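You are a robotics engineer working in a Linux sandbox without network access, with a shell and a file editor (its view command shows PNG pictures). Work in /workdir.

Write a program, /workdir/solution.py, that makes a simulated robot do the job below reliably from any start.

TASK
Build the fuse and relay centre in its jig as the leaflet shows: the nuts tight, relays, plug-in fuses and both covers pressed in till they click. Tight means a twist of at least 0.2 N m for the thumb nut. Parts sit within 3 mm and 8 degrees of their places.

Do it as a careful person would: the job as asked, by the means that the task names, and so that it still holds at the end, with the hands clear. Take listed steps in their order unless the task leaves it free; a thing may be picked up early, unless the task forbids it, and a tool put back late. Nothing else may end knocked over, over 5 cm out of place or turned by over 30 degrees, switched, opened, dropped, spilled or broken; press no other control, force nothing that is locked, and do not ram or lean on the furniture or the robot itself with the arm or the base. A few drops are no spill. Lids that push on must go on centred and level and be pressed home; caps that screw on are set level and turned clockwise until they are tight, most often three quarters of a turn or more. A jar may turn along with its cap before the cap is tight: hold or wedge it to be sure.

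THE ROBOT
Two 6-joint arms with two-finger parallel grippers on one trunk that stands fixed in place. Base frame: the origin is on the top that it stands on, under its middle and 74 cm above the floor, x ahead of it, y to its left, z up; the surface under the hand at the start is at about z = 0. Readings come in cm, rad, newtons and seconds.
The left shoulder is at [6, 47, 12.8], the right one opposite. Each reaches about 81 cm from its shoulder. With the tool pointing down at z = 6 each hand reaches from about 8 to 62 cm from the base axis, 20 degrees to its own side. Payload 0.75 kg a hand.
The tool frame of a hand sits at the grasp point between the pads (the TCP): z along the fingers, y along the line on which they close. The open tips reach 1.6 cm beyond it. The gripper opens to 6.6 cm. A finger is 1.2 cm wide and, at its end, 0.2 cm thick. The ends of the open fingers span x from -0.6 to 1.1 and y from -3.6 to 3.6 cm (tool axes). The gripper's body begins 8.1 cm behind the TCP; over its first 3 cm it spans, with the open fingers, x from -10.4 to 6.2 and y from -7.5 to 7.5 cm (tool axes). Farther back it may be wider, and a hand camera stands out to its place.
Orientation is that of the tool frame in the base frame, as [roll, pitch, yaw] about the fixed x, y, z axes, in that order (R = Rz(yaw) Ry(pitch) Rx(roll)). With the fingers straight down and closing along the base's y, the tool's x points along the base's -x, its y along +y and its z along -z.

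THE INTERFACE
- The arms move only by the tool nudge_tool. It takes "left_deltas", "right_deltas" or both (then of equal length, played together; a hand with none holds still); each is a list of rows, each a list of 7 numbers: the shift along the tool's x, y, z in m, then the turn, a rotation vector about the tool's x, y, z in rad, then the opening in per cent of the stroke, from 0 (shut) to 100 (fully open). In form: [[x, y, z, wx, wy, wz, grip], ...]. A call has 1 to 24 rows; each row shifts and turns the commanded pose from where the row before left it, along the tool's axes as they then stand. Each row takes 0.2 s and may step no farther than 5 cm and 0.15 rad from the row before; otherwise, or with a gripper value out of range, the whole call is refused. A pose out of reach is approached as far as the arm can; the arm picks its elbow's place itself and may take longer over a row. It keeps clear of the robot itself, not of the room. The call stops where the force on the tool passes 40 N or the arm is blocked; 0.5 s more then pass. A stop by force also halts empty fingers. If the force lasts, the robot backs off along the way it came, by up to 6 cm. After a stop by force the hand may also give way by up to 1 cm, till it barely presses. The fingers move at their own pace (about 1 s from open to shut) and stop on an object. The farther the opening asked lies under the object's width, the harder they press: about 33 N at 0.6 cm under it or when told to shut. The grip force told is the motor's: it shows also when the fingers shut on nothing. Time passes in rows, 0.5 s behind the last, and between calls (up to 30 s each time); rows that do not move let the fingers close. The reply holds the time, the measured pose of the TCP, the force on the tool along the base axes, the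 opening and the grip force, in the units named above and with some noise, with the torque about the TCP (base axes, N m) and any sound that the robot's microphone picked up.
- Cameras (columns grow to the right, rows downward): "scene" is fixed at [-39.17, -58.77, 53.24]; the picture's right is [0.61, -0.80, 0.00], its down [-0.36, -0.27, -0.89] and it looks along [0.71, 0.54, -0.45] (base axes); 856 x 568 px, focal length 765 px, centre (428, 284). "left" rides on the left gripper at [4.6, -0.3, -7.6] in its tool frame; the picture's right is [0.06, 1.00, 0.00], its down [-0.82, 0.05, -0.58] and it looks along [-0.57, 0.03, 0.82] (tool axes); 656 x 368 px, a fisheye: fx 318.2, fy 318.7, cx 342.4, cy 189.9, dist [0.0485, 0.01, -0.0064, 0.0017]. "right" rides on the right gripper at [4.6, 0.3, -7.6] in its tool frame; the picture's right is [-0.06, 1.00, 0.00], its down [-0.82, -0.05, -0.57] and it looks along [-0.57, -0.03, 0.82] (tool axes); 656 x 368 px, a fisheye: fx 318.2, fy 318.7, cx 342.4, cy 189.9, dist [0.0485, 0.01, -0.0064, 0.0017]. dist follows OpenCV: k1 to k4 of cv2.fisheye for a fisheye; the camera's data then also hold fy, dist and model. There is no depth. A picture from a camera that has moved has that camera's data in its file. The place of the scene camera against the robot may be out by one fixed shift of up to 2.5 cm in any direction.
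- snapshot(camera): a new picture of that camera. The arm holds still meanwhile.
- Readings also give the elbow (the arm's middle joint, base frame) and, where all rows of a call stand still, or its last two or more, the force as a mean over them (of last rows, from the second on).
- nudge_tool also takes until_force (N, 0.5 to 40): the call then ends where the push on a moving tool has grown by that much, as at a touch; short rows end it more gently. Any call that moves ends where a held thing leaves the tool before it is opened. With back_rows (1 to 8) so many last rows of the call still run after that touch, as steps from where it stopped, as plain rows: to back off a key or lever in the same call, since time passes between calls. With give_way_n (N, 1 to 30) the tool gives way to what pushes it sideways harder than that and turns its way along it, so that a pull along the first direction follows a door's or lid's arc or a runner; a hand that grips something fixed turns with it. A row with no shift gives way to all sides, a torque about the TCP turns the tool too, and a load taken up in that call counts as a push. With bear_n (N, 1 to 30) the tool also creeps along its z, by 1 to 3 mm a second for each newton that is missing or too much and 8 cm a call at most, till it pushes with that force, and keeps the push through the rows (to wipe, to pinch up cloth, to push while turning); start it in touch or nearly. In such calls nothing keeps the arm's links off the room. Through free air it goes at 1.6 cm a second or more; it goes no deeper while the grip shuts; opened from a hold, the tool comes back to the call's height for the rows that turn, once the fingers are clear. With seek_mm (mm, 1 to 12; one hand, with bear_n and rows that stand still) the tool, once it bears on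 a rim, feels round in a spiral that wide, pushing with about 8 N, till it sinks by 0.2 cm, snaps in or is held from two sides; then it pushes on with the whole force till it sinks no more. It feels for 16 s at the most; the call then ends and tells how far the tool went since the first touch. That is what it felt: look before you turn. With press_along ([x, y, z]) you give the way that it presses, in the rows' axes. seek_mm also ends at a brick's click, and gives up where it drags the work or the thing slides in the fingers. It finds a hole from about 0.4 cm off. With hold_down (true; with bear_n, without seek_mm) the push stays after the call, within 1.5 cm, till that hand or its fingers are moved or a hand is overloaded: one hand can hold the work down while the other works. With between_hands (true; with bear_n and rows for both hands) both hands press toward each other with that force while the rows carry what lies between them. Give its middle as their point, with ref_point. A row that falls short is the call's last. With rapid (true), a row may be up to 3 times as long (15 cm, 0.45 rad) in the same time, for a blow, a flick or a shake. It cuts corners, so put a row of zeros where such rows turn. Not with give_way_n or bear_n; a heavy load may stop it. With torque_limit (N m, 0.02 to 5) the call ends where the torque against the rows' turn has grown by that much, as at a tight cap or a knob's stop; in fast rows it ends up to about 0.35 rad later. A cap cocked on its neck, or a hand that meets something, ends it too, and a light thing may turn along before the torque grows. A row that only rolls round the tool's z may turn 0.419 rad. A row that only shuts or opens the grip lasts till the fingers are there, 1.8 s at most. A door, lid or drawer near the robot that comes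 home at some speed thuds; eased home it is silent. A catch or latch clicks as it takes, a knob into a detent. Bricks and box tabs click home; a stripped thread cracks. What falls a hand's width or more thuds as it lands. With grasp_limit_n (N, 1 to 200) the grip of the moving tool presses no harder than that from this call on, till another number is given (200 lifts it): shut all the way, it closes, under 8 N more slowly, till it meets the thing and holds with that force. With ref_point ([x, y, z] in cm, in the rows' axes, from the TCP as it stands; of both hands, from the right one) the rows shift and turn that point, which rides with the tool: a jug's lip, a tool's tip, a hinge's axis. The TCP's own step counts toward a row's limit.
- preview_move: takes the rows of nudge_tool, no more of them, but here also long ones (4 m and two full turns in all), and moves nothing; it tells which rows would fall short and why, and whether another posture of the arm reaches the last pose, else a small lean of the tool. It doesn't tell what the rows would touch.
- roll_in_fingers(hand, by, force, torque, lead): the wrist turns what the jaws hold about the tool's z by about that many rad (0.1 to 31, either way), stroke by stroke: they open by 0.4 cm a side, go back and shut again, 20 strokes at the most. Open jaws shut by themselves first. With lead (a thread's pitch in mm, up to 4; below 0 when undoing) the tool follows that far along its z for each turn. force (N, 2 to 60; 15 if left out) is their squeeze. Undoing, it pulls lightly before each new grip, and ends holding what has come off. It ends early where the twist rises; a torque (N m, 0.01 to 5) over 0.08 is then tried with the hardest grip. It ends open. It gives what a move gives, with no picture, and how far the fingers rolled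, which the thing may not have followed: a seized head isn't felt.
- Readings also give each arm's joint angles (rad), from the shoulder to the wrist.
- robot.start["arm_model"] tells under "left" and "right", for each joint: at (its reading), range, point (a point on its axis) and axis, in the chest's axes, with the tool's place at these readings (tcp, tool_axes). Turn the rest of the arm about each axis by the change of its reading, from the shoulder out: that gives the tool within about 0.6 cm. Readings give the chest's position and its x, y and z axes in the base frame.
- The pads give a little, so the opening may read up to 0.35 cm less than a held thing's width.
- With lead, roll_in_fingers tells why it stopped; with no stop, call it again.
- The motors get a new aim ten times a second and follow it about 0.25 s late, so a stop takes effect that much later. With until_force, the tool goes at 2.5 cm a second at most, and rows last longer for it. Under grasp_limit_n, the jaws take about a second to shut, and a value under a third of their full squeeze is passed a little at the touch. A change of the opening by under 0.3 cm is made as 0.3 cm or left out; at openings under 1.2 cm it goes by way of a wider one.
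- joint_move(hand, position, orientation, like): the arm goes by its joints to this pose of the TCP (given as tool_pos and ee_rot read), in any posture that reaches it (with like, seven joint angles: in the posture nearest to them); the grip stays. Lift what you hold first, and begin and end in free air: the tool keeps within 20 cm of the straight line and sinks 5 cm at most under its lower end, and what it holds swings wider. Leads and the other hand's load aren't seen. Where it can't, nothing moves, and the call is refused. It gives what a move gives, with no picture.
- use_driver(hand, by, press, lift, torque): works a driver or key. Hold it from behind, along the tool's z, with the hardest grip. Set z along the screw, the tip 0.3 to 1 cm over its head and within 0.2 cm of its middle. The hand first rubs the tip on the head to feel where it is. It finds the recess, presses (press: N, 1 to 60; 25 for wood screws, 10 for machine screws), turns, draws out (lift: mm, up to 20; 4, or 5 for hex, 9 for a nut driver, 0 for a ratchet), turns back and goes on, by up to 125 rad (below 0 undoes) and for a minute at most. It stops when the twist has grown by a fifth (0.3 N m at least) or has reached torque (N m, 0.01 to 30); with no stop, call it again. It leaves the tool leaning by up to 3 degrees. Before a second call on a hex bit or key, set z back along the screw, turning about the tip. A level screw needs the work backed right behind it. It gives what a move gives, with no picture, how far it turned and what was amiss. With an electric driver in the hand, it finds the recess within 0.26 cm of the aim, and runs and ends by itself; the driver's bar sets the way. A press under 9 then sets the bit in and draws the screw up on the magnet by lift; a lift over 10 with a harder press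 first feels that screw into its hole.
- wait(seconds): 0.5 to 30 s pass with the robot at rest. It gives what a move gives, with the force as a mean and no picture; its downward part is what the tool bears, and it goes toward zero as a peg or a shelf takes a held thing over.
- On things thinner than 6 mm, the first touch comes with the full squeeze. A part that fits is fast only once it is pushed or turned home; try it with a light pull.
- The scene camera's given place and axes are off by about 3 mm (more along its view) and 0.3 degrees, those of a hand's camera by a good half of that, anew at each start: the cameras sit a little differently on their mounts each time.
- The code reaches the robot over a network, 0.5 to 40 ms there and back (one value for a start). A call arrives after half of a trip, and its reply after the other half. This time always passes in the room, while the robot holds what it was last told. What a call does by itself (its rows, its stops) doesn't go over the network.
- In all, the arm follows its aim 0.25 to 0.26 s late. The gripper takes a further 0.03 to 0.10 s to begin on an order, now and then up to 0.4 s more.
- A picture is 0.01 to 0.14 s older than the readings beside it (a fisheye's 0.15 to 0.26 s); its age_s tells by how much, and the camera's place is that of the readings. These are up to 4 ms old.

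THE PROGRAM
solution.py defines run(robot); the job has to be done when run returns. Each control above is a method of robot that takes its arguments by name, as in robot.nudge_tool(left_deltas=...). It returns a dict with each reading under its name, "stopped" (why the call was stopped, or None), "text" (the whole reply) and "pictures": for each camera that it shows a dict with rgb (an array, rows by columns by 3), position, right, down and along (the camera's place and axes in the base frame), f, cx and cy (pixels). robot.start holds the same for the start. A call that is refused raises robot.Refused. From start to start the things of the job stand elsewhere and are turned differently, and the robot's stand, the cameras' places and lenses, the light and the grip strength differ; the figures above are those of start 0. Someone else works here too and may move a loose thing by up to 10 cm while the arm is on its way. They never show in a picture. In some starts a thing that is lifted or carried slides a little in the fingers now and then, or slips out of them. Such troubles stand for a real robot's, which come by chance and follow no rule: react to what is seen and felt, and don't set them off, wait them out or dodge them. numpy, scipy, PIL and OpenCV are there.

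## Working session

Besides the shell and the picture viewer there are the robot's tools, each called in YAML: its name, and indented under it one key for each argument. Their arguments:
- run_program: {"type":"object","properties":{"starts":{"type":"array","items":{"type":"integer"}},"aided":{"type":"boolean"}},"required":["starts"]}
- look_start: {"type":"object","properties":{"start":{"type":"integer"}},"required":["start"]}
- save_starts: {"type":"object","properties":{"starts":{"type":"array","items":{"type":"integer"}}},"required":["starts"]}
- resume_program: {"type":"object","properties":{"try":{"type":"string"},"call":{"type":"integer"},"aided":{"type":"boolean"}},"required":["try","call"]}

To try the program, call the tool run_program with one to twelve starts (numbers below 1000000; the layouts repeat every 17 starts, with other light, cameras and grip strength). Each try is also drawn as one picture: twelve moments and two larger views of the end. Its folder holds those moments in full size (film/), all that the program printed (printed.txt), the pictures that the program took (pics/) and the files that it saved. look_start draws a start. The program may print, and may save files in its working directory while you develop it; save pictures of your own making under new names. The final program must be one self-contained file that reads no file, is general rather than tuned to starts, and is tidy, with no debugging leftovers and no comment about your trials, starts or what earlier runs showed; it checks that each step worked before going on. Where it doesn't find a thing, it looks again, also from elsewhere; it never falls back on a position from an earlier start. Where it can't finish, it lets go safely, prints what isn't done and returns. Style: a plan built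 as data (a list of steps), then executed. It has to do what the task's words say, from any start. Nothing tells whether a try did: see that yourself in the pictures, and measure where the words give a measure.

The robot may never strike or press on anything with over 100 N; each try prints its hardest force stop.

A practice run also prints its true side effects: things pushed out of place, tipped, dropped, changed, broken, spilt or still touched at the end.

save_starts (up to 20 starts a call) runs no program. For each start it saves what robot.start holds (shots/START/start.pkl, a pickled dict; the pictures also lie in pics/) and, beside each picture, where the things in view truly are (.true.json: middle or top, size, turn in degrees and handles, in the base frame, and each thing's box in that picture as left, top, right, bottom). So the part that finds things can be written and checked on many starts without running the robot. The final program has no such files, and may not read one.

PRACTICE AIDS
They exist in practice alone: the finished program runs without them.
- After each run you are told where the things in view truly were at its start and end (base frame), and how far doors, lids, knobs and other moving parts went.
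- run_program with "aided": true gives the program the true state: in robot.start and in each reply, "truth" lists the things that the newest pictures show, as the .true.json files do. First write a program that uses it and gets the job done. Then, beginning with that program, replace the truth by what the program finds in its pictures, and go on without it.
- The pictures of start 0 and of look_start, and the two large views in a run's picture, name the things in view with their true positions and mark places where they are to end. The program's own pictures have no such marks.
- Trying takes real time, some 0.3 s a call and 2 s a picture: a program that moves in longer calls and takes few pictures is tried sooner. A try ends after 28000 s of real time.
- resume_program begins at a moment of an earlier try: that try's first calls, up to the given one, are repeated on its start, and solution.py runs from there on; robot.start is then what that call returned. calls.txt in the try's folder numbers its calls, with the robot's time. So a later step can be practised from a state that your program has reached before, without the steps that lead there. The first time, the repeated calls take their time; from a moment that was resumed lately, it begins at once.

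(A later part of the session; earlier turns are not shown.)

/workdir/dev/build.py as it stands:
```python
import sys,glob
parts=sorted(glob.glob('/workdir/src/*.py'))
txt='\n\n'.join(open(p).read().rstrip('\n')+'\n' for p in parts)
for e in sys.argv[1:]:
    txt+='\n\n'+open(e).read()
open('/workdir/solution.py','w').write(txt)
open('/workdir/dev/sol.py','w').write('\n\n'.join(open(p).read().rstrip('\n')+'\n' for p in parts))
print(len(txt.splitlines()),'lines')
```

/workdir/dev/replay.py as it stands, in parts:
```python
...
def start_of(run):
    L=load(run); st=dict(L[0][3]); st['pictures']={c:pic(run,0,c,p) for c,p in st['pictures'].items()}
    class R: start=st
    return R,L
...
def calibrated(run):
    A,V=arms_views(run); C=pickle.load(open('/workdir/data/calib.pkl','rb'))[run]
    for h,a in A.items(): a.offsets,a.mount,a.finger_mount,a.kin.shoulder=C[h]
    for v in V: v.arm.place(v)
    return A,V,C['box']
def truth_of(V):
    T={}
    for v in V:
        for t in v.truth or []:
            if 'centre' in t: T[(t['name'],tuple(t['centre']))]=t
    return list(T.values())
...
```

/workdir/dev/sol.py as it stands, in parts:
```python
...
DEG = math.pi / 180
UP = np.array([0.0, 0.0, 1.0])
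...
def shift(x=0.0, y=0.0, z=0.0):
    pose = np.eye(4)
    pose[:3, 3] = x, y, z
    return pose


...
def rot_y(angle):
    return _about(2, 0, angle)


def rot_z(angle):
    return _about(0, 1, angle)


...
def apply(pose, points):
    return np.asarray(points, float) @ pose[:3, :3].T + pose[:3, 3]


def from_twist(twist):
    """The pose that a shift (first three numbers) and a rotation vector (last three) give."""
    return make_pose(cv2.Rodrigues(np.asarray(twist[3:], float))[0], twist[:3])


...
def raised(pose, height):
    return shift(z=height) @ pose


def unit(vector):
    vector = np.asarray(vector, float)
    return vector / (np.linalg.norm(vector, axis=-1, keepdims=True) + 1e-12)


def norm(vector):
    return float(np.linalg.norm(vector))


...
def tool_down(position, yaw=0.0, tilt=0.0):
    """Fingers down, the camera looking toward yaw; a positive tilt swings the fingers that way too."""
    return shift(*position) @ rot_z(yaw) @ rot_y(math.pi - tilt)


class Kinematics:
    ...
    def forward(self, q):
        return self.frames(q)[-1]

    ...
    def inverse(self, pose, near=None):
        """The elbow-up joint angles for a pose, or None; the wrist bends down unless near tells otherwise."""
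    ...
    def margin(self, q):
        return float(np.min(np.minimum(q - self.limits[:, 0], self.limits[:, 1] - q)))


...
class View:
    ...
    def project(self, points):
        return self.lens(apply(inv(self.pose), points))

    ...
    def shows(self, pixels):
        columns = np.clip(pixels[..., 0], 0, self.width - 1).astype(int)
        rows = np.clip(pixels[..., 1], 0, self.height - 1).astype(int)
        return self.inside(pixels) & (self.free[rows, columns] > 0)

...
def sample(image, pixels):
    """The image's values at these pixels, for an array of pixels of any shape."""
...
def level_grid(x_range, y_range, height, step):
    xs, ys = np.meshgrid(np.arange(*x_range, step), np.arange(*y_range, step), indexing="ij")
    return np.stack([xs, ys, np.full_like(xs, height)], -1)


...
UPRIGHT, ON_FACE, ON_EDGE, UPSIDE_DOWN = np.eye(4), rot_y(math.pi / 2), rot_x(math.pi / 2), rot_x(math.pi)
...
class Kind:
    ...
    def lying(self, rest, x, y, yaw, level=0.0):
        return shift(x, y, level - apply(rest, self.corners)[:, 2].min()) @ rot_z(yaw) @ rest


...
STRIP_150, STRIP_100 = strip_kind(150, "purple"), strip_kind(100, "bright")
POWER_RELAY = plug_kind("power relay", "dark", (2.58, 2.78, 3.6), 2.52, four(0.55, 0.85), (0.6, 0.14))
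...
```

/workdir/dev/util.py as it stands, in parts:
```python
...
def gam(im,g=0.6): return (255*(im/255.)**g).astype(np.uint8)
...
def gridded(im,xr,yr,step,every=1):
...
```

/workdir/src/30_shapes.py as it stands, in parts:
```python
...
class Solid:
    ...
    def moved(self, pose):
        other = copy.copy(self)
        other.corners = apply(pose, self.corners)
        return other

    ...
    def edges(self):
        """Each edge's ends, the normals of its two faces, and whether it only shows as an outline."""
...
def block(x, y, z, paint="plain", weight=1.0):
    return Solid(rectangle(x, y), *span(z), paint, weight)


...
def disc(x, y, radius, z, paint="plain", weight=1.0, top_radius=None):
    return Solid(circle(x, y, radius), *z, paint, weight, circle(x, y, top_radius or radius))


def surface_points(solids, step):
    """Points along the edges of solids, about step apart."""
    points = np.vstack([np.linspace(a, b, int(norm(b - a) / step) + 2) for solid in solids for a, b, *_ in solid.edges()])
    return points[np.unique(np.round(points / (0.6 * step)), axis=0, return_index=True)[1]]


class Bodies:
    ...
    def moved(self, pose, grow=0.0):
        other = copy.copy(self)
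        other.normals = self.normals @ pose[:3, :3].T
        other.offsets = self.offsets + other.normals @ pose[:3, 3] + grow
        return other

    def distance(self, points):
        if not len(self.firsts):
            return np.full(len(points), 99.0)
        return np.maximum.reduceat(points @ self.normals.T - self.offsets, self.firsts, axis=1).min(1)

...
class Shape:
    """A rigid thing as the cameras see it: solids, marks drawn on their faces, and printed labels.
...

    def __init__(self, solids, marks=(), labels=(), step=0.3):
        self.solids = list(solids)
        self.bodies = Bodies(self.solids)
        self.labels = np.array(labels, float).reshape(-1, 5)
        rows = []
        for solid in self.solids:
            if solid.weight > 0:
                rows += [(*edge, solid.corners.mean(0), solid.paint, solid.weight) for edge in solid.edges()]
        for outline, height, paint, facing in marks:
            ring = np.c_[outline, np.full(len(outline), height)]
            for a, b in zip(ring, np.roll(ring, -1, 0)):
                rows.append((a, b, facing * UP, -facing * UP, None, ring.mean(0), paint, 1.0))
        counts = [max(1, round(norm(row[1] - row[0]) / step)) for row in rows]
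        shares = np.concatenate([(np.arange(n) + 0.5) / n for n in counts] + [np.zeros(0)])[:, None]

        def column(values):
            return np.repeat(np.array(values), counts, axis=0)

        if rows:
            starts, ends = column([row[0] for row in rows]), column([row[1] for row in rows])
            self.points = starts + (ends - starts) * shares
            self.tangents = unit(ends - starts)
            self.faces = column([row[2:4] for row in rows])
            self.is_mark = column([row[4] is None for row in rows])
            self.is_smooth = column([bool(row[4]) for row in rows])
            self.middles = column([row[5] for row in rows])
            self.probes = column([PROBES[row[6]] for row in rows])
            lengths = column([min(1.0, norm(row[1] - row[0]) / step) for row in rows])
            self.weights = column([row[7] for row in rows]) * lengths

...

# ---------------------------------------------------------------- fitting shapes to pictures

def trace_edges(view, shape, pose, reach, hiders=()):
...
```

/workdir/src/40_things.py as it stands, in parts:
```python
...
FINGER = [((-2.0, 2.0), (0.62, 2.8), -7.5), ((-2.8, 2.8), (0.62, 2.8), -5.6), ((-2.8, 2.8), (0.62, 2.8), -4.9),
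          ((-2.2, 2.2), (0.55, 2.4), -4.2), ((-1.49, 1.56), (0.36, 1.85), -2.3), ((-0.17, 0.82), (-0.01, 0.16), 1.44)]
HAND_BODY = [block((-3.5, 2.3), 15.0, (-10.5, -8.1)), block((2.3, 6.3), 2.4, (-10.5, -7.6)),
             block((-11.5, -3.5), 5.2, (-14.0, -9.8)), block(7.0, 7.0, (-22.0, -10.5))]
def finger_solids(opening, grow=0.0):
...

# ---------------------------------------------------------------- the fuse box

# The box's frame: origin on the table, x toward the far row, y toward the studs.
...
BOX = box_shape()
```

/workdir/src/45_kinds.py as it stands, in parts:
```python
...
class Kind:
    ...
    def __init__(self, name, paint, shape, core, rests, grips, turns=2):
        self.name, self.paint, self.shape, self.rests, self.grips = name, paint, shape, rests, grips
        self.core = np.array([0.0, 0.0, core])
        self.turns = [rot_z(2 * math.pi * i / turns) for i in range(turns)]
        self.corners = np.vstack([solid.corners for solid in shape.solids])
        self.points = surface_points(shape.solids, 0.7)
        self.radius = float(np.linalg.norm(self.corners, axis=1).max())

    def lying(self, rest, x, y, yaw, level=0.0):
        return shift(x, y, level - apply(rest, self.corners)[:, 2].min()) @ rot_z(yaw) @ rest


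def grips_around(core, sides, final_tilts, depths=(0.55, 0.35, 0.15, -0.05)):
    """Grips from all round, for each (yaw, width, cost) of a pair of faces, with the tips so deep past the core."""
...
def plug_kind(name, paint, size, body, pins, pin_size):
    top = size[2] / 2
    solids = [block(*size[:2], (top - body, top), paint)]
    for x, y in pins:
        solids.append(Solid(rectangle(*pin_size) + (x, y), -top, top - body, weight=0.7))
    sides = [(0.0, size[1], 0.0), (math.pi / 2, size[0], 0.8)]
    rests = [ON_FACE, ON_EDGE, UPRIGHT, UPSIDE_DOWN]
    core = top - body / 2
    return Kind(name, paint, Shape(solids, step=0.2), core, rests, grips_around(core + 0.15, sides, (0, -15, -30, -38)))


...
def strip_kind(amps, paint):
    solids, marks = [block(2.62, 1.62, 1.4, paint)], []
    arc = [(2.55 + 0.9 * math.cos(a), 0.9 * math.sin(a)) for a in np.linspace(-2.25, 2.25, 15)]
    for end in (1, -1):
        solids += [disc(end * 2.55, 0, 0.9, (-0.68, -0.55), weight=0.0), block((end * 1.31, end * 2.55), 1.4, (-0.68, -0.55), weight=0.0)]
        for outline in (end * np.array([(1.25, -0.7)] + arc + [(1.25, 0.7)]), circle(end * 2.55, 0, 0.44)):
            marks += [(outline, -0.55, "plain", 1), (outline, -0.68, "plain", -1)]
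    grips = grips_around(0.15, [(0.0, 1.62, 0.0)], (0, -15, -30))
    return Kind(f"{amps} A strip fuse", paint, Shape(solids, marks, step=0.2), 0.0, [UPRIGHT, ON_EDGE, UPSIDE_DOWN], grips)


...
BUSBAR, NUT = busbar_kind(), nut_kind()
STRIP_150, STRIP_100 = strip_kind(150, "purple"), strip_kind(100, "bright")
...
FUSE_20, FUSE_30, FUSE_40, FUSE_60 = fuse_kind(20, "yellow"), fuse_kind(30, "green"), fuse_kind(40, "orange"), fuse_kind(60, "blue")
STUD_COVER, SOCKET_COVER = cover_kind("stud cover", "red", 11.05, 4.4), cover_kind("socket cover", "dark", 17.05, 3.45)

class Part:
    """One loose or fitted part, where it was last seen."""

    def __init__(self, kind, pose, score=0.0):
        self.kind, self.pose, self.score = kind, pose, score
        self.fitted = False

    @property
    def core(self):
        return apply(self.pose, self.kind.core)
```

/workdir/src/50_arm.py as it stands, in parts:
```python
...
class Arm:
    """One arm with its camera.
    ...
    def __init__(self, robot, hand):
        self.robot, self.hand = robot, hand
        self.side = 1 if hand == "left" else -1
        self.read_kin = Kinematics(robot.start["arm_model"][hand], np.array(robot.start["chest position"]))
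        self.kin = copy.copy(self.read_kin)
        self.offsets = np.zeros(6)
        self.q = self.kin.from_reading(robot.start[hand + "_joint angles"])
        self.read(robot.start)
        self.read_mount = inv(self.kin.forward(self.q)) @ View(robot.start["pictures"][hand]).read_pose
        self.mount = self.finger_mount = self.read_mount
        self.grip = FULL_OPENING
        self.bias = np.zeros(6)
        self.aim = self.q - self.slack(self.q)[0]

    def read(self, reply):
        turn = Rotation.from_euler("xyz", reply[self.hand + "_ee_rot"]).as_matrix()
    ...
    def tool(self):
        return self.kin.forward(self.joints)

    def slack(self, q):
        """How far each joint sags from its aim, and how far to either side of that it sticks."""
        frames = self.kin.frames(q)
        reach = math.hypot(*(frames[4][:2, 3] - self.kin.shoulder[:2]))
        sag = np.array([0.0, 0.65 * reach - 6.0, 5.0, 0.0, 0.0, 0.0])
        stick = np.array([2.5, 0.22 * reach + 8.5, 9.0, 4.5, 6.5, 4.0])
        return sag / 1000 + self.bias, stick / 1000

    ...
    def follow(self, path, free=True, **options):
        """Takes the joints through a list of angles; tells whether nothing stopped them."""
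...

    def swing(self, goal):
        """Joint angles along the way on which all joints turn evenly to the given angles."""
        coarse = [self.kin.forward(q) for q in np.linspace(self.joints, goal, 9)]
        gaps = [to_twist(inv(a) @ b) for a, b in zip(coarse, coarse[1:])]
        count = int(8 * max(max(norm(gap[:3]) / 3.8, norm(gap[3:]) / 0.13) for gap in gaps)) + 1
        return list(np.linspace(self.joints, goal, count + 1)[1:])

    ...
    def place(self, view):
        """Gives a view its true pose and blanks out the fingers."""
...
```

```bash
cd /workdir; python3 - <<'E'
import re
p='src/30_shapes.py'; s=open(p).read()
s=s.replace("""        self.labels = np.array(labels, float).reshape(-1, 5)
""","""        self.labels = np.array(labels, float).reshape(-1, 5)
        self.corners = np.vstack([solid.corners for solid in self.solids])
        self.low, self.high = self.corners.min(0), self.corners.max(0)
        self.radius = float(np.linalg.norm(self.corners, axis=1).max())
""")
s=s.replace("""    points = np.vstack([np.linspace(a, b, int(norm(b - a) / step) + 2) for solid in solids for a, b, *_ in solid.edges()])
    return points[np.unique(np.round(points / (0.6 * step)), axis=0, return_index=True)[1]]
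""","""    corners = np.vstack([solid.corners for solid in solids if solid.sides <= 6] + [np.zeros((0, 3))])
    points = np.vstack([np.linspace(a, b, int(norm(b - a) / step) + 2) for solid in solids for a, b, *_ in solid.edges()])
    points = points[np.unique(np.round(points / (0.6 * step)), axis=0, return_index=True)[1]]
    return np.unique(np.round(np.vstack([corners, points]), 3), axis=0)
""")
s=s.replace("""# ---------------------------------------------------------------- fitting shapes to pictures
""","""class Thing:
    \"\"\"A shape at a place.\"\"\"

    def __init__(self, shape, pose):
        self.shape, self.pose = shape, pose

    @property
    def bodies(self):
        return self.shape.bodies.moved(self.pose)


def clearance(things, points, margins=0.0, most=3.0):
    \"\"\"How much farther than their margins the points are from the things.\"\"\"
    margins = np.broadcast_to(margins, len(points))
    low, high = points.min(0), points.max(0)
    for thing in things:
        middle = thing.pose[:3, 3]
        if norm(middle - np.clip(middle, low, high)) < thing.shape.radius + most + margins.max():
            local = (points - middle) @ thing.pose[:3, :3]
            near = np.maximum(thing.shape.low - local, local - thing.shape.high).max(1) < most + margins
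            if near.any():
                most = min(most, float(np.min(thing.shape.bodies.distance(local[near]) - margins[near])))
    return most


# ---------------------------------------------------------------- fitting shapes to pictures
""")
open(p,'w').write(s)

p='src/45_kinds.py'; s=open(p).read()
s=s.replace("""        self.corners = np.vstack([solid.corners for solid in shape.solids])
        self.points = surface_points(shape.solids, 0.7)
        self.radius = float(np.linalg.norm(self.corners, axis=1).max())
""","""        self.points = surface_points(shape.solids, max(0.5, shape.radius / 6))
""")
s=s.replace("apply(rest, self.corners)","apply(rest, self.shape.corners)")
s=s.replace("""class Part:
    \"\"\"One loose or fitted part, where it was last seen.\"\"\"

    def __init__(self, kind, pose, score=0.0):
        self.kind, self.pose, self.score = kind, pose, score
""","""class Part(Thing):
    \"\"\"One loose or fitted part, where it was last seen.\"\"\"

    def __init__(self, kind, pose, score=0.0):
        super().__init__(kind.shape, pose)
        self.kind, self.score = kind, score
""")
s=s.replace("(0, -15, -30, -38)","(0, -15, -30, -38, -45)")
s=s.replace("""    grips = grips_around(0.15, [(0.0, 1.62, 0.0)], (0, -15, -30))
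""","""    grips = grips_around(0.15, [(0.0, 1.62, 0.0)], (0, -15, -30)) + grips_around(0.25, [(math.pi / 2, 2.62, 1.0)], ())
""")
open(p,'w').write(s)

p='src/40_things.py'; s=open(p).read()
s=s.replace("""# ---------------------------------------------------------------- the fuse box
""","""FINGER_POINTS = surface_points(finger_solids(0.0)[:len(FINGER) - 1], 0.7)
BODY_POINTS = surface_points(HAND_BODY, 1.8)


def hand_points(opening):
    finger = FINGER_POINTS + (0.0, opening / 2, 0.0)
    return np.vstack([finger, finger * (1, -1, 1), BODY_POINTS])


# The room that each of these points is given: little at the fingertips, more behind them.
HAND_MARGINS = 0.08 + 0.06 * (FINGER[-1][2] - hand_points(0.0)[:, 2])


# ---------------------------------------------------------------- the fuse box
""")
open(p,'w').write(s)

p='src/50_arm.py'; s=open(p).read()
s=s.replace("""        self.aim = self.q - self.slack(self.q)[0]
""","""        self.aim = self.q - self.slack(self.q)[0]
        self.held = self.in_hand = None
""")
s=s.replace("""    def slack(self, q):
""","""    def reach(self, pose):
        \"\"\"Joint angles for a pose, or None unless the arm has room to move there.\"\"\"
        q = self.kin.inverse(pose)
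        if q is not None and self.kin.margin(q) > 0.15 and q[2] > 0.45 and 0.35 < q[4] < 2.05:
            return q
        return None

    @staticmethod
    def effort(q):
        \"\"\"How awkward a posture is: the arm stretched, the wrist straight or folded, the forearm rolled.\"\"\"
        return 2 * max(0.0, 0.85 - q[2]) + max(0.0, 0.7 - q[4]) + 2 * max(0.0, q[4] - 1.85) + 0.15 * abs(q[3]) + 0.05 * abs(q[5])

    def slack(self, q):
""")
s=s.replace("""    def swing(self, goal):
        \"\"\"Joint angles along the way on which all joints turn evenly to the given angles.\"\"\"
        coarse = [self.kin.forward(q) for q in np.linspace(self.joints, goal, 9)]
""","""    def swing(self, start, goal):
        \"\"\"Joint angles along the way on which all joints turn evenly.\"\"\"
        coarse = [self.kin.forward(q) for q in np.linspace(start, goal, 9)]
""")
s=s.replace("return list(np.linspace(self.joints, goal, count + 1)[1:])","return list(np.linspace(start, goal, count + 1)[1:])")
open(p,'w').write(s)
E
cat > src/70_bench.py <<'E'
# ---------------------------------------------------------------- the bench and the ways over it

class Trouble(Exception):
    """A step did not work; the bench is looked over and the step is tried again."""


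class Bench:
    """What stands on the table, and how an arm gets about among it."""

    def __init__(self, robot):
        self.robot = robot
        self.arms = {hand: Arm(robot, hand) for hand in ("left", "right")}
        self.box = None
        self.parts = []
        self.fixtures = [Thing(POLE, np.eye(4))]
        self.fixtures += [Thing(ARM_BASE, shift(*arm.kin.shoulder[:2])) for arm in self.arms.values()]

    def things(self, *but):
        held = [arm.held for arm in self.arms.values()]
        return [thing for thing in [self.box, *self.fixtures, *self.parts] if thing and thing not in but and thing not in held]

    def hiders(self, point, *but):
        """What may stand between a camera and this point."""
        return [thing.bodies for thing in self.things(*but)
                if thing.shape.opaque and norm(thing.pose[:3, 3] - point) < thing.shape.radius + 6]

    def room(self, arm, q, opening, things):
        """How much room the hand, its load and the forearm have to spare: among things, and over the table."""
        frames = arm.kin.frames(q)
        points, margins = hand_points(opening), HAND_MARGINS
        if arm.held:
            load = apply(arm.in_hand, arm.held.kind.points)
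            points, margins = np.vstack([points, load]), np.concatenate([margins, np.full(len(load), 0.15)])
        points = np.vstack([apply(frames[-1], points), np.linspace(frames[2][:3, 3], frames[4][:3, 3], 9)])
        margins = np.concatenate([margins, np.full(9, 4.5)])
        return clearance(things, points, margins), float(np.min(points[:, 2] - margins))

    def way(self, arm, goal):
        """The lowest way to these joint angles that keeps clear of everything, or else the roomiest."""
        things, start = self.things(), arm.joints
        opening = arm.opening if arm.held else max(arm.opening, arm.grip)

        def room(q):
            return min(self.room(arm, q, opening, things))

        def lifted(q, angle):
            return q - np.array([0.0, min(angle, q[1] + 1.2), 0.0, 0.0, 0.0, 0.0])

        first, last = room(start), room(goal)
        best = None
        for lift in (0.0, 0.07, 0.15, 0.25, 0.4, 0.6):
            stops = [start, lifted(start, lift), lifted(goal, lift), goal] if lift else [start, goal]
            path = [q for a, b in zip(stops, stops[1:]) for q in arm.swing(a, b)]
            probes = [q for a, b in zip([start] + path, path) for q in ((a + b) / 2, b)]
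            tips = np.array([arm.kin.forward(q)[:3, 3] for q in [start] + probes])
            gone = np.cumsum(np.linalg.norm(np.diff(tips, axis=0), axis=1) + 0.2)
            wanted = np.minimum(np.minimum(first + 0.15 * gone, last + 0.15 * (gone[-1] - gone)) - 0.4, 2.5)
            short = max(want - room(q) for q, want in zip(probes, wanted))
            if best is None or short < best[0] - 0.2:
                best = short, path
            if short <= 0:
                return path
        if best[0] > 2.2:
            raise Trouble("no free way")
        return best[1]

    def travel(self, arm, pose):
        goal = arm.kin.inverse(pose)
        if goal is None:
            raise Trouble("out of reach")
        if not arm.follow(self.way(arm, goal)):
            raise Trouble("the arm was stopped on its way")

    def park(self, arm):
        self.travel(arm, tool_down((24.0, 52.0 * arm.side, 24.0)))

    def use(self, arm):
        """Gets the other arm out of this one's way."""
        for other in self.arms.values():
            if other is not arm and other.tool[1, 3] * other.side < 45:
                self.park(other)
        return arm
E
python3 - <<'E'
p='/workdir/src/30_shapes.py'; s=open(p).read()
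s=s.replace("""    def __init__(self, solids, marks=(), labels=(), step=0.3):
        self.solids = list(solids)
""","""    def __init__(self, solids, marks=(), labels=(), step=0.3):
        self.solids = list(solids)
        self.opaque = self.solids[0].paint != "tint"
""")
open(p,'w').write(s)
p='/workdir/src/40_things.py'; s=open(p).read()
s+='''

# ---------------------------------------------------------------- what else stands on the table

POLE = Shape([disc(0, 0, 6.0, (0.0, 5.2), weight=0.0), disc(0, 0, 4.8, (5.2, 13.0), weight=0.0), block((-12, 2.5), 5.0, (13.0, 70.0), weight=0.0)])
ARM_BASE = Shape([disc(0, 0, 11.5, (0.0, 1.5), weight=0.0), disc(0, 0, 7.8, (1.5, 17.0), weight=0.0)])
'''
open(p,'w').write(s)
E
export OMP_NUM_THREADS=1 OPENBLAS_NUM_THREADS=1; python3 dev/build.py;  python3 - <<'E'
import sys; sys.path.insert(0,'dev')
from replay import *
A,V,box=calibrated('runs/008_start0')
print(len(FINGER_POINTS),len(BODY_POINTS),[len(k.points) for k in (NUT,BUSBAR,STRIP_100,FUSE_20,SOCKET_COVER)])
G=level_grid((-5,70),(-62,62),0,0.1); best=np.zeros(G.shape[:2]); M=np.zeros(G.shape,np.float32)
for v in V:
    px=v.project(G); d=v.pose[:3,3]-G; r=np.linalg.norm(d,axis=-1)
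    w=v.shows(px)*(d[...,2]/r)**3/r*(v.tag=='survey' or 0.3)
    m=w>best; M[m]=sample(v.image,px[m]); best[m]=w[m]
cv2.imwrite('tmp/a.png',gridded(gam(np.clip(M[:,:,::-1],0,255),.8),(-5,70),(-62,62),0.1,10))
for t in truth_of(V): print(t['name'],t['centre'],t['yaw'],t['tilt'])
E
```

```text
1144 lines
155 172 [116, 148, 92, 76, 92]
copper busbar [37.4, 42.6, 2.0] -53.0 17
strip fuse [18.1, 18.9, 0.7] -57.0 0
strip fuse [43.0, 19.3, 0.7] 100.0 0
power relay [40.2, -13.2, 1.5] 21.0 62
power relay [17.6, -14.7, 1.3] -61.0 90
micro relay [20.9, -5.7, 0.8] -111.0 90
micro relay [9.3, -3.5, 0.8] 91.0 90
plug-in fuse [44.0, -12.0, 0.5] 33.0 90
plug-in fuse [42.6, 6.3, 0.5] 58.0 90
plug-in fuse [40.8, 0.0, 0.5] -20.0 90
plug-in fuse [15.9, -5.3, 0.5] -105.0 90
plug-in fuse [4.8, -21.7, 0.5] -119.0 90
plug-in fuse [35.1, -18.1, 0.5] -27.0 90
thumb nut [41.4, 31.9, 1.9] 162.0 0
thumb nut [33.9, 48.7, 1.1] -123.0 0
thumb nut [9.7, 25.7, 1.1] -129.0 0
```

View /workdir/tmp/a.png

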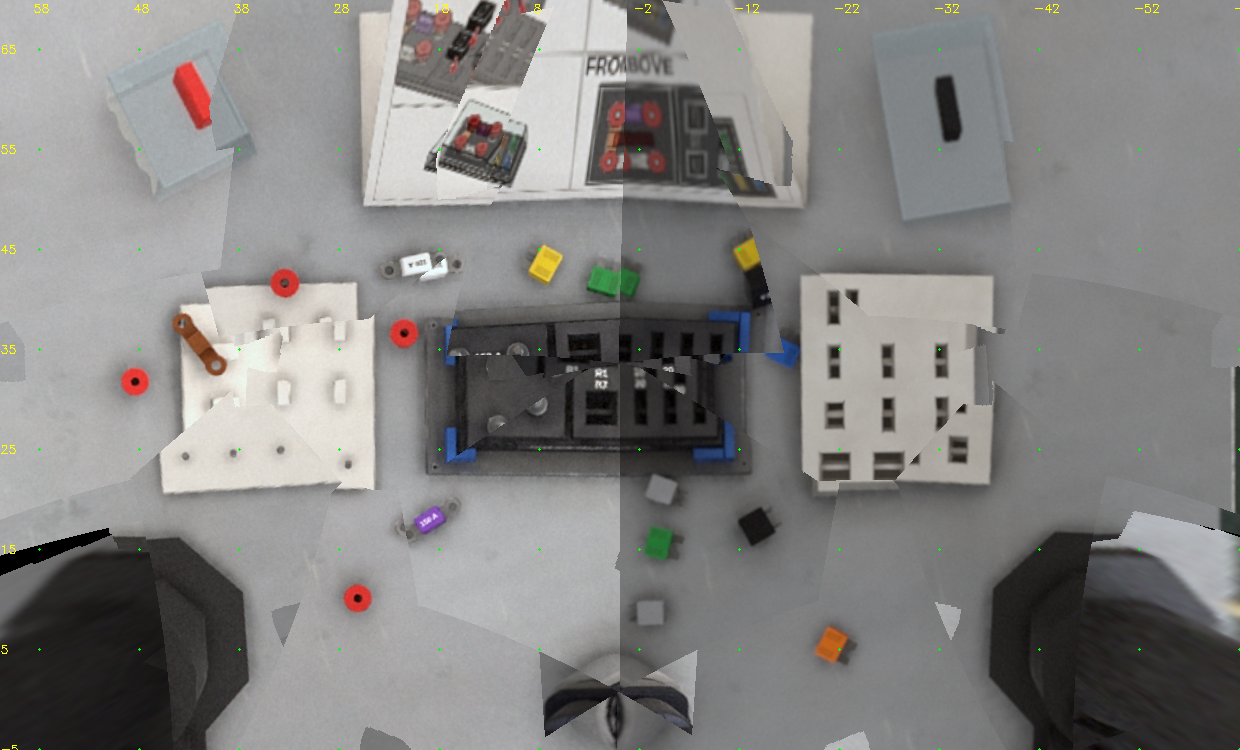

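```bash
cd /workdir; cat > src/75_plan.py <<'E'
# ---------------------------------------------------------------- choosing grips

HOVER = 3.0
STEEPEST = math.cos(58 * DEG)


class Hold:
    """A hand at a part: the grip, the tool's pose, the opening that clears the part, and what it costs."""

    def __init__(self, arm, grip, tool, opening, cost):
        self.arm, self.grip, self.tool, self.opening, self.cost = arm, grip, tool, opening, cost


def levelled(tool, core, share):
    """The tool's pose with this share of its sideways lean taken out."""
    closing = tool[:3, 1]
    turn = unit(np.cross(closing, UP)) * -math.asin(closing[2]) * share
    return shift(*core) @ from_twist([0.0, 0.0, 0.0, *turn]) @ shift(*-core) @ tool


def holds(bench, arm, kind, pose, grips, things, taking):
    """Every grip with which the hand can take a part at this pose, or else set it down there."""
    found, core, itself = {}, apply(pose, kind.core), [Thing(kind.shape, pose)]
    for grip in grips:
        down, roll = -pose[2, :3] @ grip.pose[:3, 2], abs(pose[2, :3] @ grip.pose[:3, 1])
        if down < (STEEPEST if roll < 0.2 else 0.4) or roll > (0.72 if taking else 0.1):
            continue
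        for share in (0.0, 0.5, 1.0) if roll > 0.1 else (0.0,):
            tool = levelled(pose @ grip.pose, core, share)
            if apply(tool, TIP_CORNERS)[:, 2].min() - abs(tool[2, 1]) * grip.width / 2 < 0.08 or tool[2, 2] > -STEEPEST:
                continue
            q = arm.reach(tool)
            if q is None or arm.reach(raised(tool, HOVER)) is None:
                continue
            for play in (1.6, 0.8) if taking else (0.6,):
                opening = grip.width + play + 2 * roll * share
                among, over = bench.room(arm, q, opening, things)
                if among > 0 and over > 0 and clearance(itself, apply(tool, hand_points(opening))) > 0.02:
                    among = min(among, bench.room(arm, q, grip.width, things)[0])
                    cost = arm.effort(q) + (1 - down) + 0.7 * max(0.0, 1 - among / 0.7) + roll * (1 + 2 * share)
                    cost += 0.3 * (taking and play < 1)
                    if among > 0 and (grip not in found or cost < found[grip].cost):
                        found[grip] = Hold(arm, grip, tool, opening, cost)
    return found


def best_pair(takes, puts):
    """The cheapest grip that serves at both ends: (cost, how to take, how to put), or None."""
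    pairs = [(take.cost + put[grip].cost + grip.cost, take, put[grip]) for put in puts for grip, take in takes.items() if grip in put]
    return min(pairs, key=lambda pair: pair[0], default=None)


def free_spots(bench, arm, things, count=2):
    """The roomiest places on the table within an arm's easy reach."""
    spots = level_grid((10, 53), (-54, 55), 1.5, 2.0).reshape(-1, 3)
    away = np.linalg.norm(spots[:, :2] - arm.kin.shoulder[:2], axis=1)
    spots, away = spots[(away > 24) & (away < 52)], away[(away > 24) & (away < 52)]
    room = np.min([thing.bodies.distance(spots) for thing in things], axis=0)
    merit = np.minimum(room, 9.0) - 0.12 * np.abs(away - 40) - 0.3 * np.maximum(0, np.abs(spots[:, 1]) - 46)
    chosen = []
    for index in np.argsort(-merit):
        if len(chosen) < count and all(norm(spots[index] - other) > 9 for other in chosen):
            chosen.append(spots[index])
    return chosen


def plan_move(bench, part, goal, fitter, height=0.0):
    """How to take a part, and how to put it at its goal or else down again so that it lies better.

    Gives the two holds and whether the second is at the goal.
    """
    kind, things = part.kind, bench.things(part)
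    finals = [grip for grip in kind.grips if grip.final]
    turns = kind.turns if len(kind.turns) <= 2 else kind.turns[::3]
    fittings = [holds(bench, fitter, kind, raised(goal, height) @ turn, finals, things, False) for turn in turns]
    finals = [grip for grip in finals if any(grip in fitting for fitting in fittings)]
    if not finals:
        raise Trouble("something is in the way at its place")
    direct = best_pair(holds(bench, fitter, kind, part.pose, finals, things, True), fittings)
    if direct and direct[0] < 3.0:
        return direct[1], direct[2], True
    options = [(direct[0] - 1.5, direct[1], direct[2], True)] if direct else []
    for arm in sorted(bench.arms.values(), key=lambda arm: arm is not fitter):
        takes = holds(bench, arm, kind, part.pose, kind.grips, things, True)
        takes = dict(sorted(takes.items(), key=lambda item: item[1].cost + item[0].cost)[:40])
        if not takes:
            continue
        shared = arm is not fitter
        spots = free_spots(bench, fitter, things, 6 if shared else 2)
        for order, rest in enumerate(kind.rests):
            same = abs(part.pose[2, :3] @ rest[2, :3]) > 0.95 and part.pose[2, 2] * rest[2, 2] > -0.5
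            for spot in spots:
                for yaw in np.arange(0, 360, 30) * DEG:
                    there = kind.lying(rest, *spot[:2], yaw)
                    step = best_pair(takes, [holds(bench, arm, kind, there @ turn, takes, things, False) for turn in kind.turns])
                    if step:
                        onward = best_pair(holds(bench, fitter, kind, there, finals, things, True), fittings)
                        rest_cost = onward[0] if onward else 20.0 if same else 10.0
                        options.append((0.4 * step[0] + rest_cost + 0.5 * order, step[1], step[2], False))
            if options and min(option[0] for option in options) < 10:
                return min(options, key=lambda option: option[0])[1:]
        if options:
            return min(options, key=lambda option: option[0])[1:]
    raise Trouble("no grip found")
E
python3 - <<'E'
p='/workdir/src/40_things.py'; s=open(p).read()
s=s.replace("""BODY_POINTS = surface""","""TIP_CORNERS = np.array([(x, 0.0, FINGER[-1][2]) for x in FINGER[-1][0]])
BODY_POINTS = surface""")
open(p,'w').write(s)
E
cat > dev/tplan.py <<'E'
from replay import *
import time
run='runs/008_start0'
R,L=start_of(run); b=Bench(R); A,V,box=calibrated(run); b.arms=A; b.box=Thing(BOX,box)
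for kind,rest,xy,goal,h in [(FUSE_20,ON_FACE,(42,6),(2.6,-7.08,3.3),'right'),(POWER_RELAY,ON_FACE,(17.6,-14.7),(2.6,.24,3.6),'right'),(FUSE_20,ON_EDGE,(5,-21),(2.6,-7.08,3.3),'right'),(NUT,rot_y(61*DEG),(10,25),(2.6,6.1,5.5),'left'),(NUT,UPRIGHT,(44,-7),(2.6,6.1,5.5),'left'),(STRIP_150,UPRIGHT,(18,19),(2.6,8.65,4.8),'left')]:
  for yaw in (0,70,140,210,290):
    p=Part(kind,kind.lying(rest,*xy,yaw*DEG)); b.parts=[p]; t=time.time()
    try: take,put,final=plan_move(b,p,box@shift(*goal)@rot_z(90*DEG),A[h])
    except Trouble as e: print(kind.name,yaw,e); continue
    print(kind.name,yaw,final,take.arm.hand,'costs %.2f %.2f %.2f'%(take.cost,put.cost,take.grip.cost),'tilts %.0f %.0f'%(math.acos(-take.tool[2,2])/DEG,math.acos(-put.tool[2,2])/DEG),put.tool[:3,3],take.arm.reach(take.tool).round(1),'%.1fs'%(time.time()-t))
E
export OMP_NUM_THREADS=1 OPENBLAS_NUM_THREADS=1; python3 dev/build.py; python3 dev/tplan.py
```

```text
1251 lines
20 A fuse 0 False left costs 0.04 0.02 0.30 tilts 0 0 [14.547 -8.948  1.58 ] [-0.8  0.8  1.   0.   1.3 -0.8] 0.3s
20 A fuse 70 False right costs 0.74 0.33 0.60 tilts 30 30 [ 46.189 -45.673   1.759] [ 0.9  0.8  1.   0.2  0.8 -0.4] 0.2s
20 A fuse 140 False left costs 0.34 0.31 0.30 tilts 0 0 [14.228 -8.394  1.58 ] [-0.9  0.8  1.1  0.   1.3 -0.2] 0.2s
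20 A fuse 210 False right costs 0.90 0.18 0.60 tilts 15 15 [ 46.408 -45.294   1.817] [ 1.   1.   0.6 -0.1  1.3  0.5] 0.2s
20 A fuse 290 True right costs 0.62 1.04 0.90 tilts 52 38 [33.65  -5.081  5.099] [ 0.7  0.9  1.   1.   1.1 -1.7] 0.1s
power relay 0 True right costs 0.65 1.32 0.30 tilts 45 45 [33.621  2.406  4.877] [ 0.9  0.5  1.8  0.6  1.5 -2.5] 0.1s
power relay 70 False right costs 0.00 0.05 0.00 tilts 0 0 [ 40.   -24.99   2.24] [ 1.2  0.2  2.  -0.   0.9  0. ] 0.5s
power relay 140 False right costs 0.06 0.05 0.00 tilts 0 0 [ 40.   -24.99   2.24] [ 1.3  0.2  2.1  0.   0.9 -1.2] 0.8s
power relay 210 True right costs 0.74 1.11 0.30 tilts 52 38 [33.621  2.485  4.999] [ 1.7  0.1  2.5 -1.5  0.8  2.5] 0.1s
power relay 290 True right costs 0.74 1.11 0.30 tilts 52 38 [33.621  2.485  4.999] [ 0.7  0.1  2.5  1.5  0.8 -2.5] 0.1s
20 A fuse 0 False right costs 0.00 0.11 0.80 tilts 0 0 [ 46.227 -45.606   2.4  ] [ 1.6 -0.1  2.4  0.   0.8  0. ] 0.3s
20 A fuse 70 True right costs 0.66 1.08 1.40 tilts 52 38 [32.562 -3.879  4.942] [ 0.9  0.1  2.5  1.   1.1 -2.6] 0.2s
20 A fuse 140 True right costs 0.58 1.08 1.40 tilts 52 38 [32.562 -3.879  4.942] [ 1.3  0.5  1.9  0.3  1.6 -2.8] 0.2s
20 A fuse 210 False right costs 0.02 0.05 0.80 tilts 0 0 [ 46.547 -45.052   2.4  ] [ 1.6 -0.   2.3 -0.   0.8 -0.5] 0.7s
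20 A fuse 290 True right costs 0.65 1.08 1.40 tilts 52 38 [32.562 -3.879  4.942] [ 2.3  0.2  2.4 -0.9  1.2  2.6] 0.2s
thumb nut 0 True left costs 2.04 0.02 0.00 tilts 57 0 [33.595  9.305  7.25 ] [-0.9  0.4  2.1 -0.5  1.5  2.8] 0.1s
thumb nut 70 True left costs 2.15 0.02 0.00 tilts 57 0 [33.595  9.305  7.25 ] [-0.5  0.1  2.8 -1.2  1.1  2.8] 0.1s
thumb nut 140 True left costs 2.13 0.01 0.00 tilts 57 0 [33.595  9.305  7.25 ] [-2.3  0.1  2.7  1.1  1.1 -2.8] 0.1s
thumb nut 210 True left costs 2.03 0.01 0.00 tilts 57 0 [33.595  9.305  7.25 ] [-1.8  0.4  2.1  0.4  1.6 -2.8] 0.1s
thumb nut 290 False left costs 0.16 0.30 0.00 tilts 31 30 [46.215 45.876  2.599] [-1.3  0.2  2.1 -0.1  1.3 -0.1] 7.6s
thumb nut 0 False left costs 0.15 0.30 0.00 tilts 30 30 [46.215 45.876  2.599] [-0.9  0.9  0.9 -0.1  0.8  0.1] 10.5s
thumb nut 70 False left costs 0.31 0.14 0.00 tilts 30 30 [46.802 46.     2.279] [-0.9  0.9  0.9 -0.3  0.9 -2.5] 10.6s
thumb nut 140 False left costs 0.13 0.30 0.00 tilts 30 30 [46.215 45.876  2.599] [-1.   0.9  0.9 -0.   0.8  0. ] 9.8s
thumb nut 210 False left costs 0.15 0.30 0.00 tilts 30 30 [46.215 45.876  2.599] [-0.9  0.9  0.9 -0.1  0.8  0.1] 9.6s
thumb nut 290 False left costs 0.13 0.30 0.00 tilts 30 30 [46.215 45.876  2.599] [-1.   0.9  0.9 -0.   0.8  0. ] 9.5s
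150 A strip fuse 0 True left costs 0.06 0.03 0.00 tilts 0 0 [33.586 11.535  5.9  ] [-1.2  0.1  2.2  0.   0.9 -1.2] 0.1s
150 A strip fuse 70 True left costs 0.04 0.03 0.00 tilts 0 0 [33.586 11.535  5.9  ] [-1.2  0.1  2.2 -0.   0.9  0.7] 0.1s
150 A strip fuse 140 True left costs 0.02 0.03 0.00 tilts 0 0 [33.586 11.535  5.9  ] [-1.2  0.1  2.2  0.   0.9 -0.5] 0.1s
150 A strip fuse 210 True left costs 0.07 0.03 0.00 tilts 0 0 [33.586 11.535  5.9  ] [-1.2  0.1  2.2 -0.   0.8  1.4] 0.1s
150 A strip fuse 290 True left costs 0.00 0.03 0.00 tilts 0 0 [33.586 11.535  5.9  ] [-1.2  0.1  2.2 -0.   0.9  0.1] 0.1s
```

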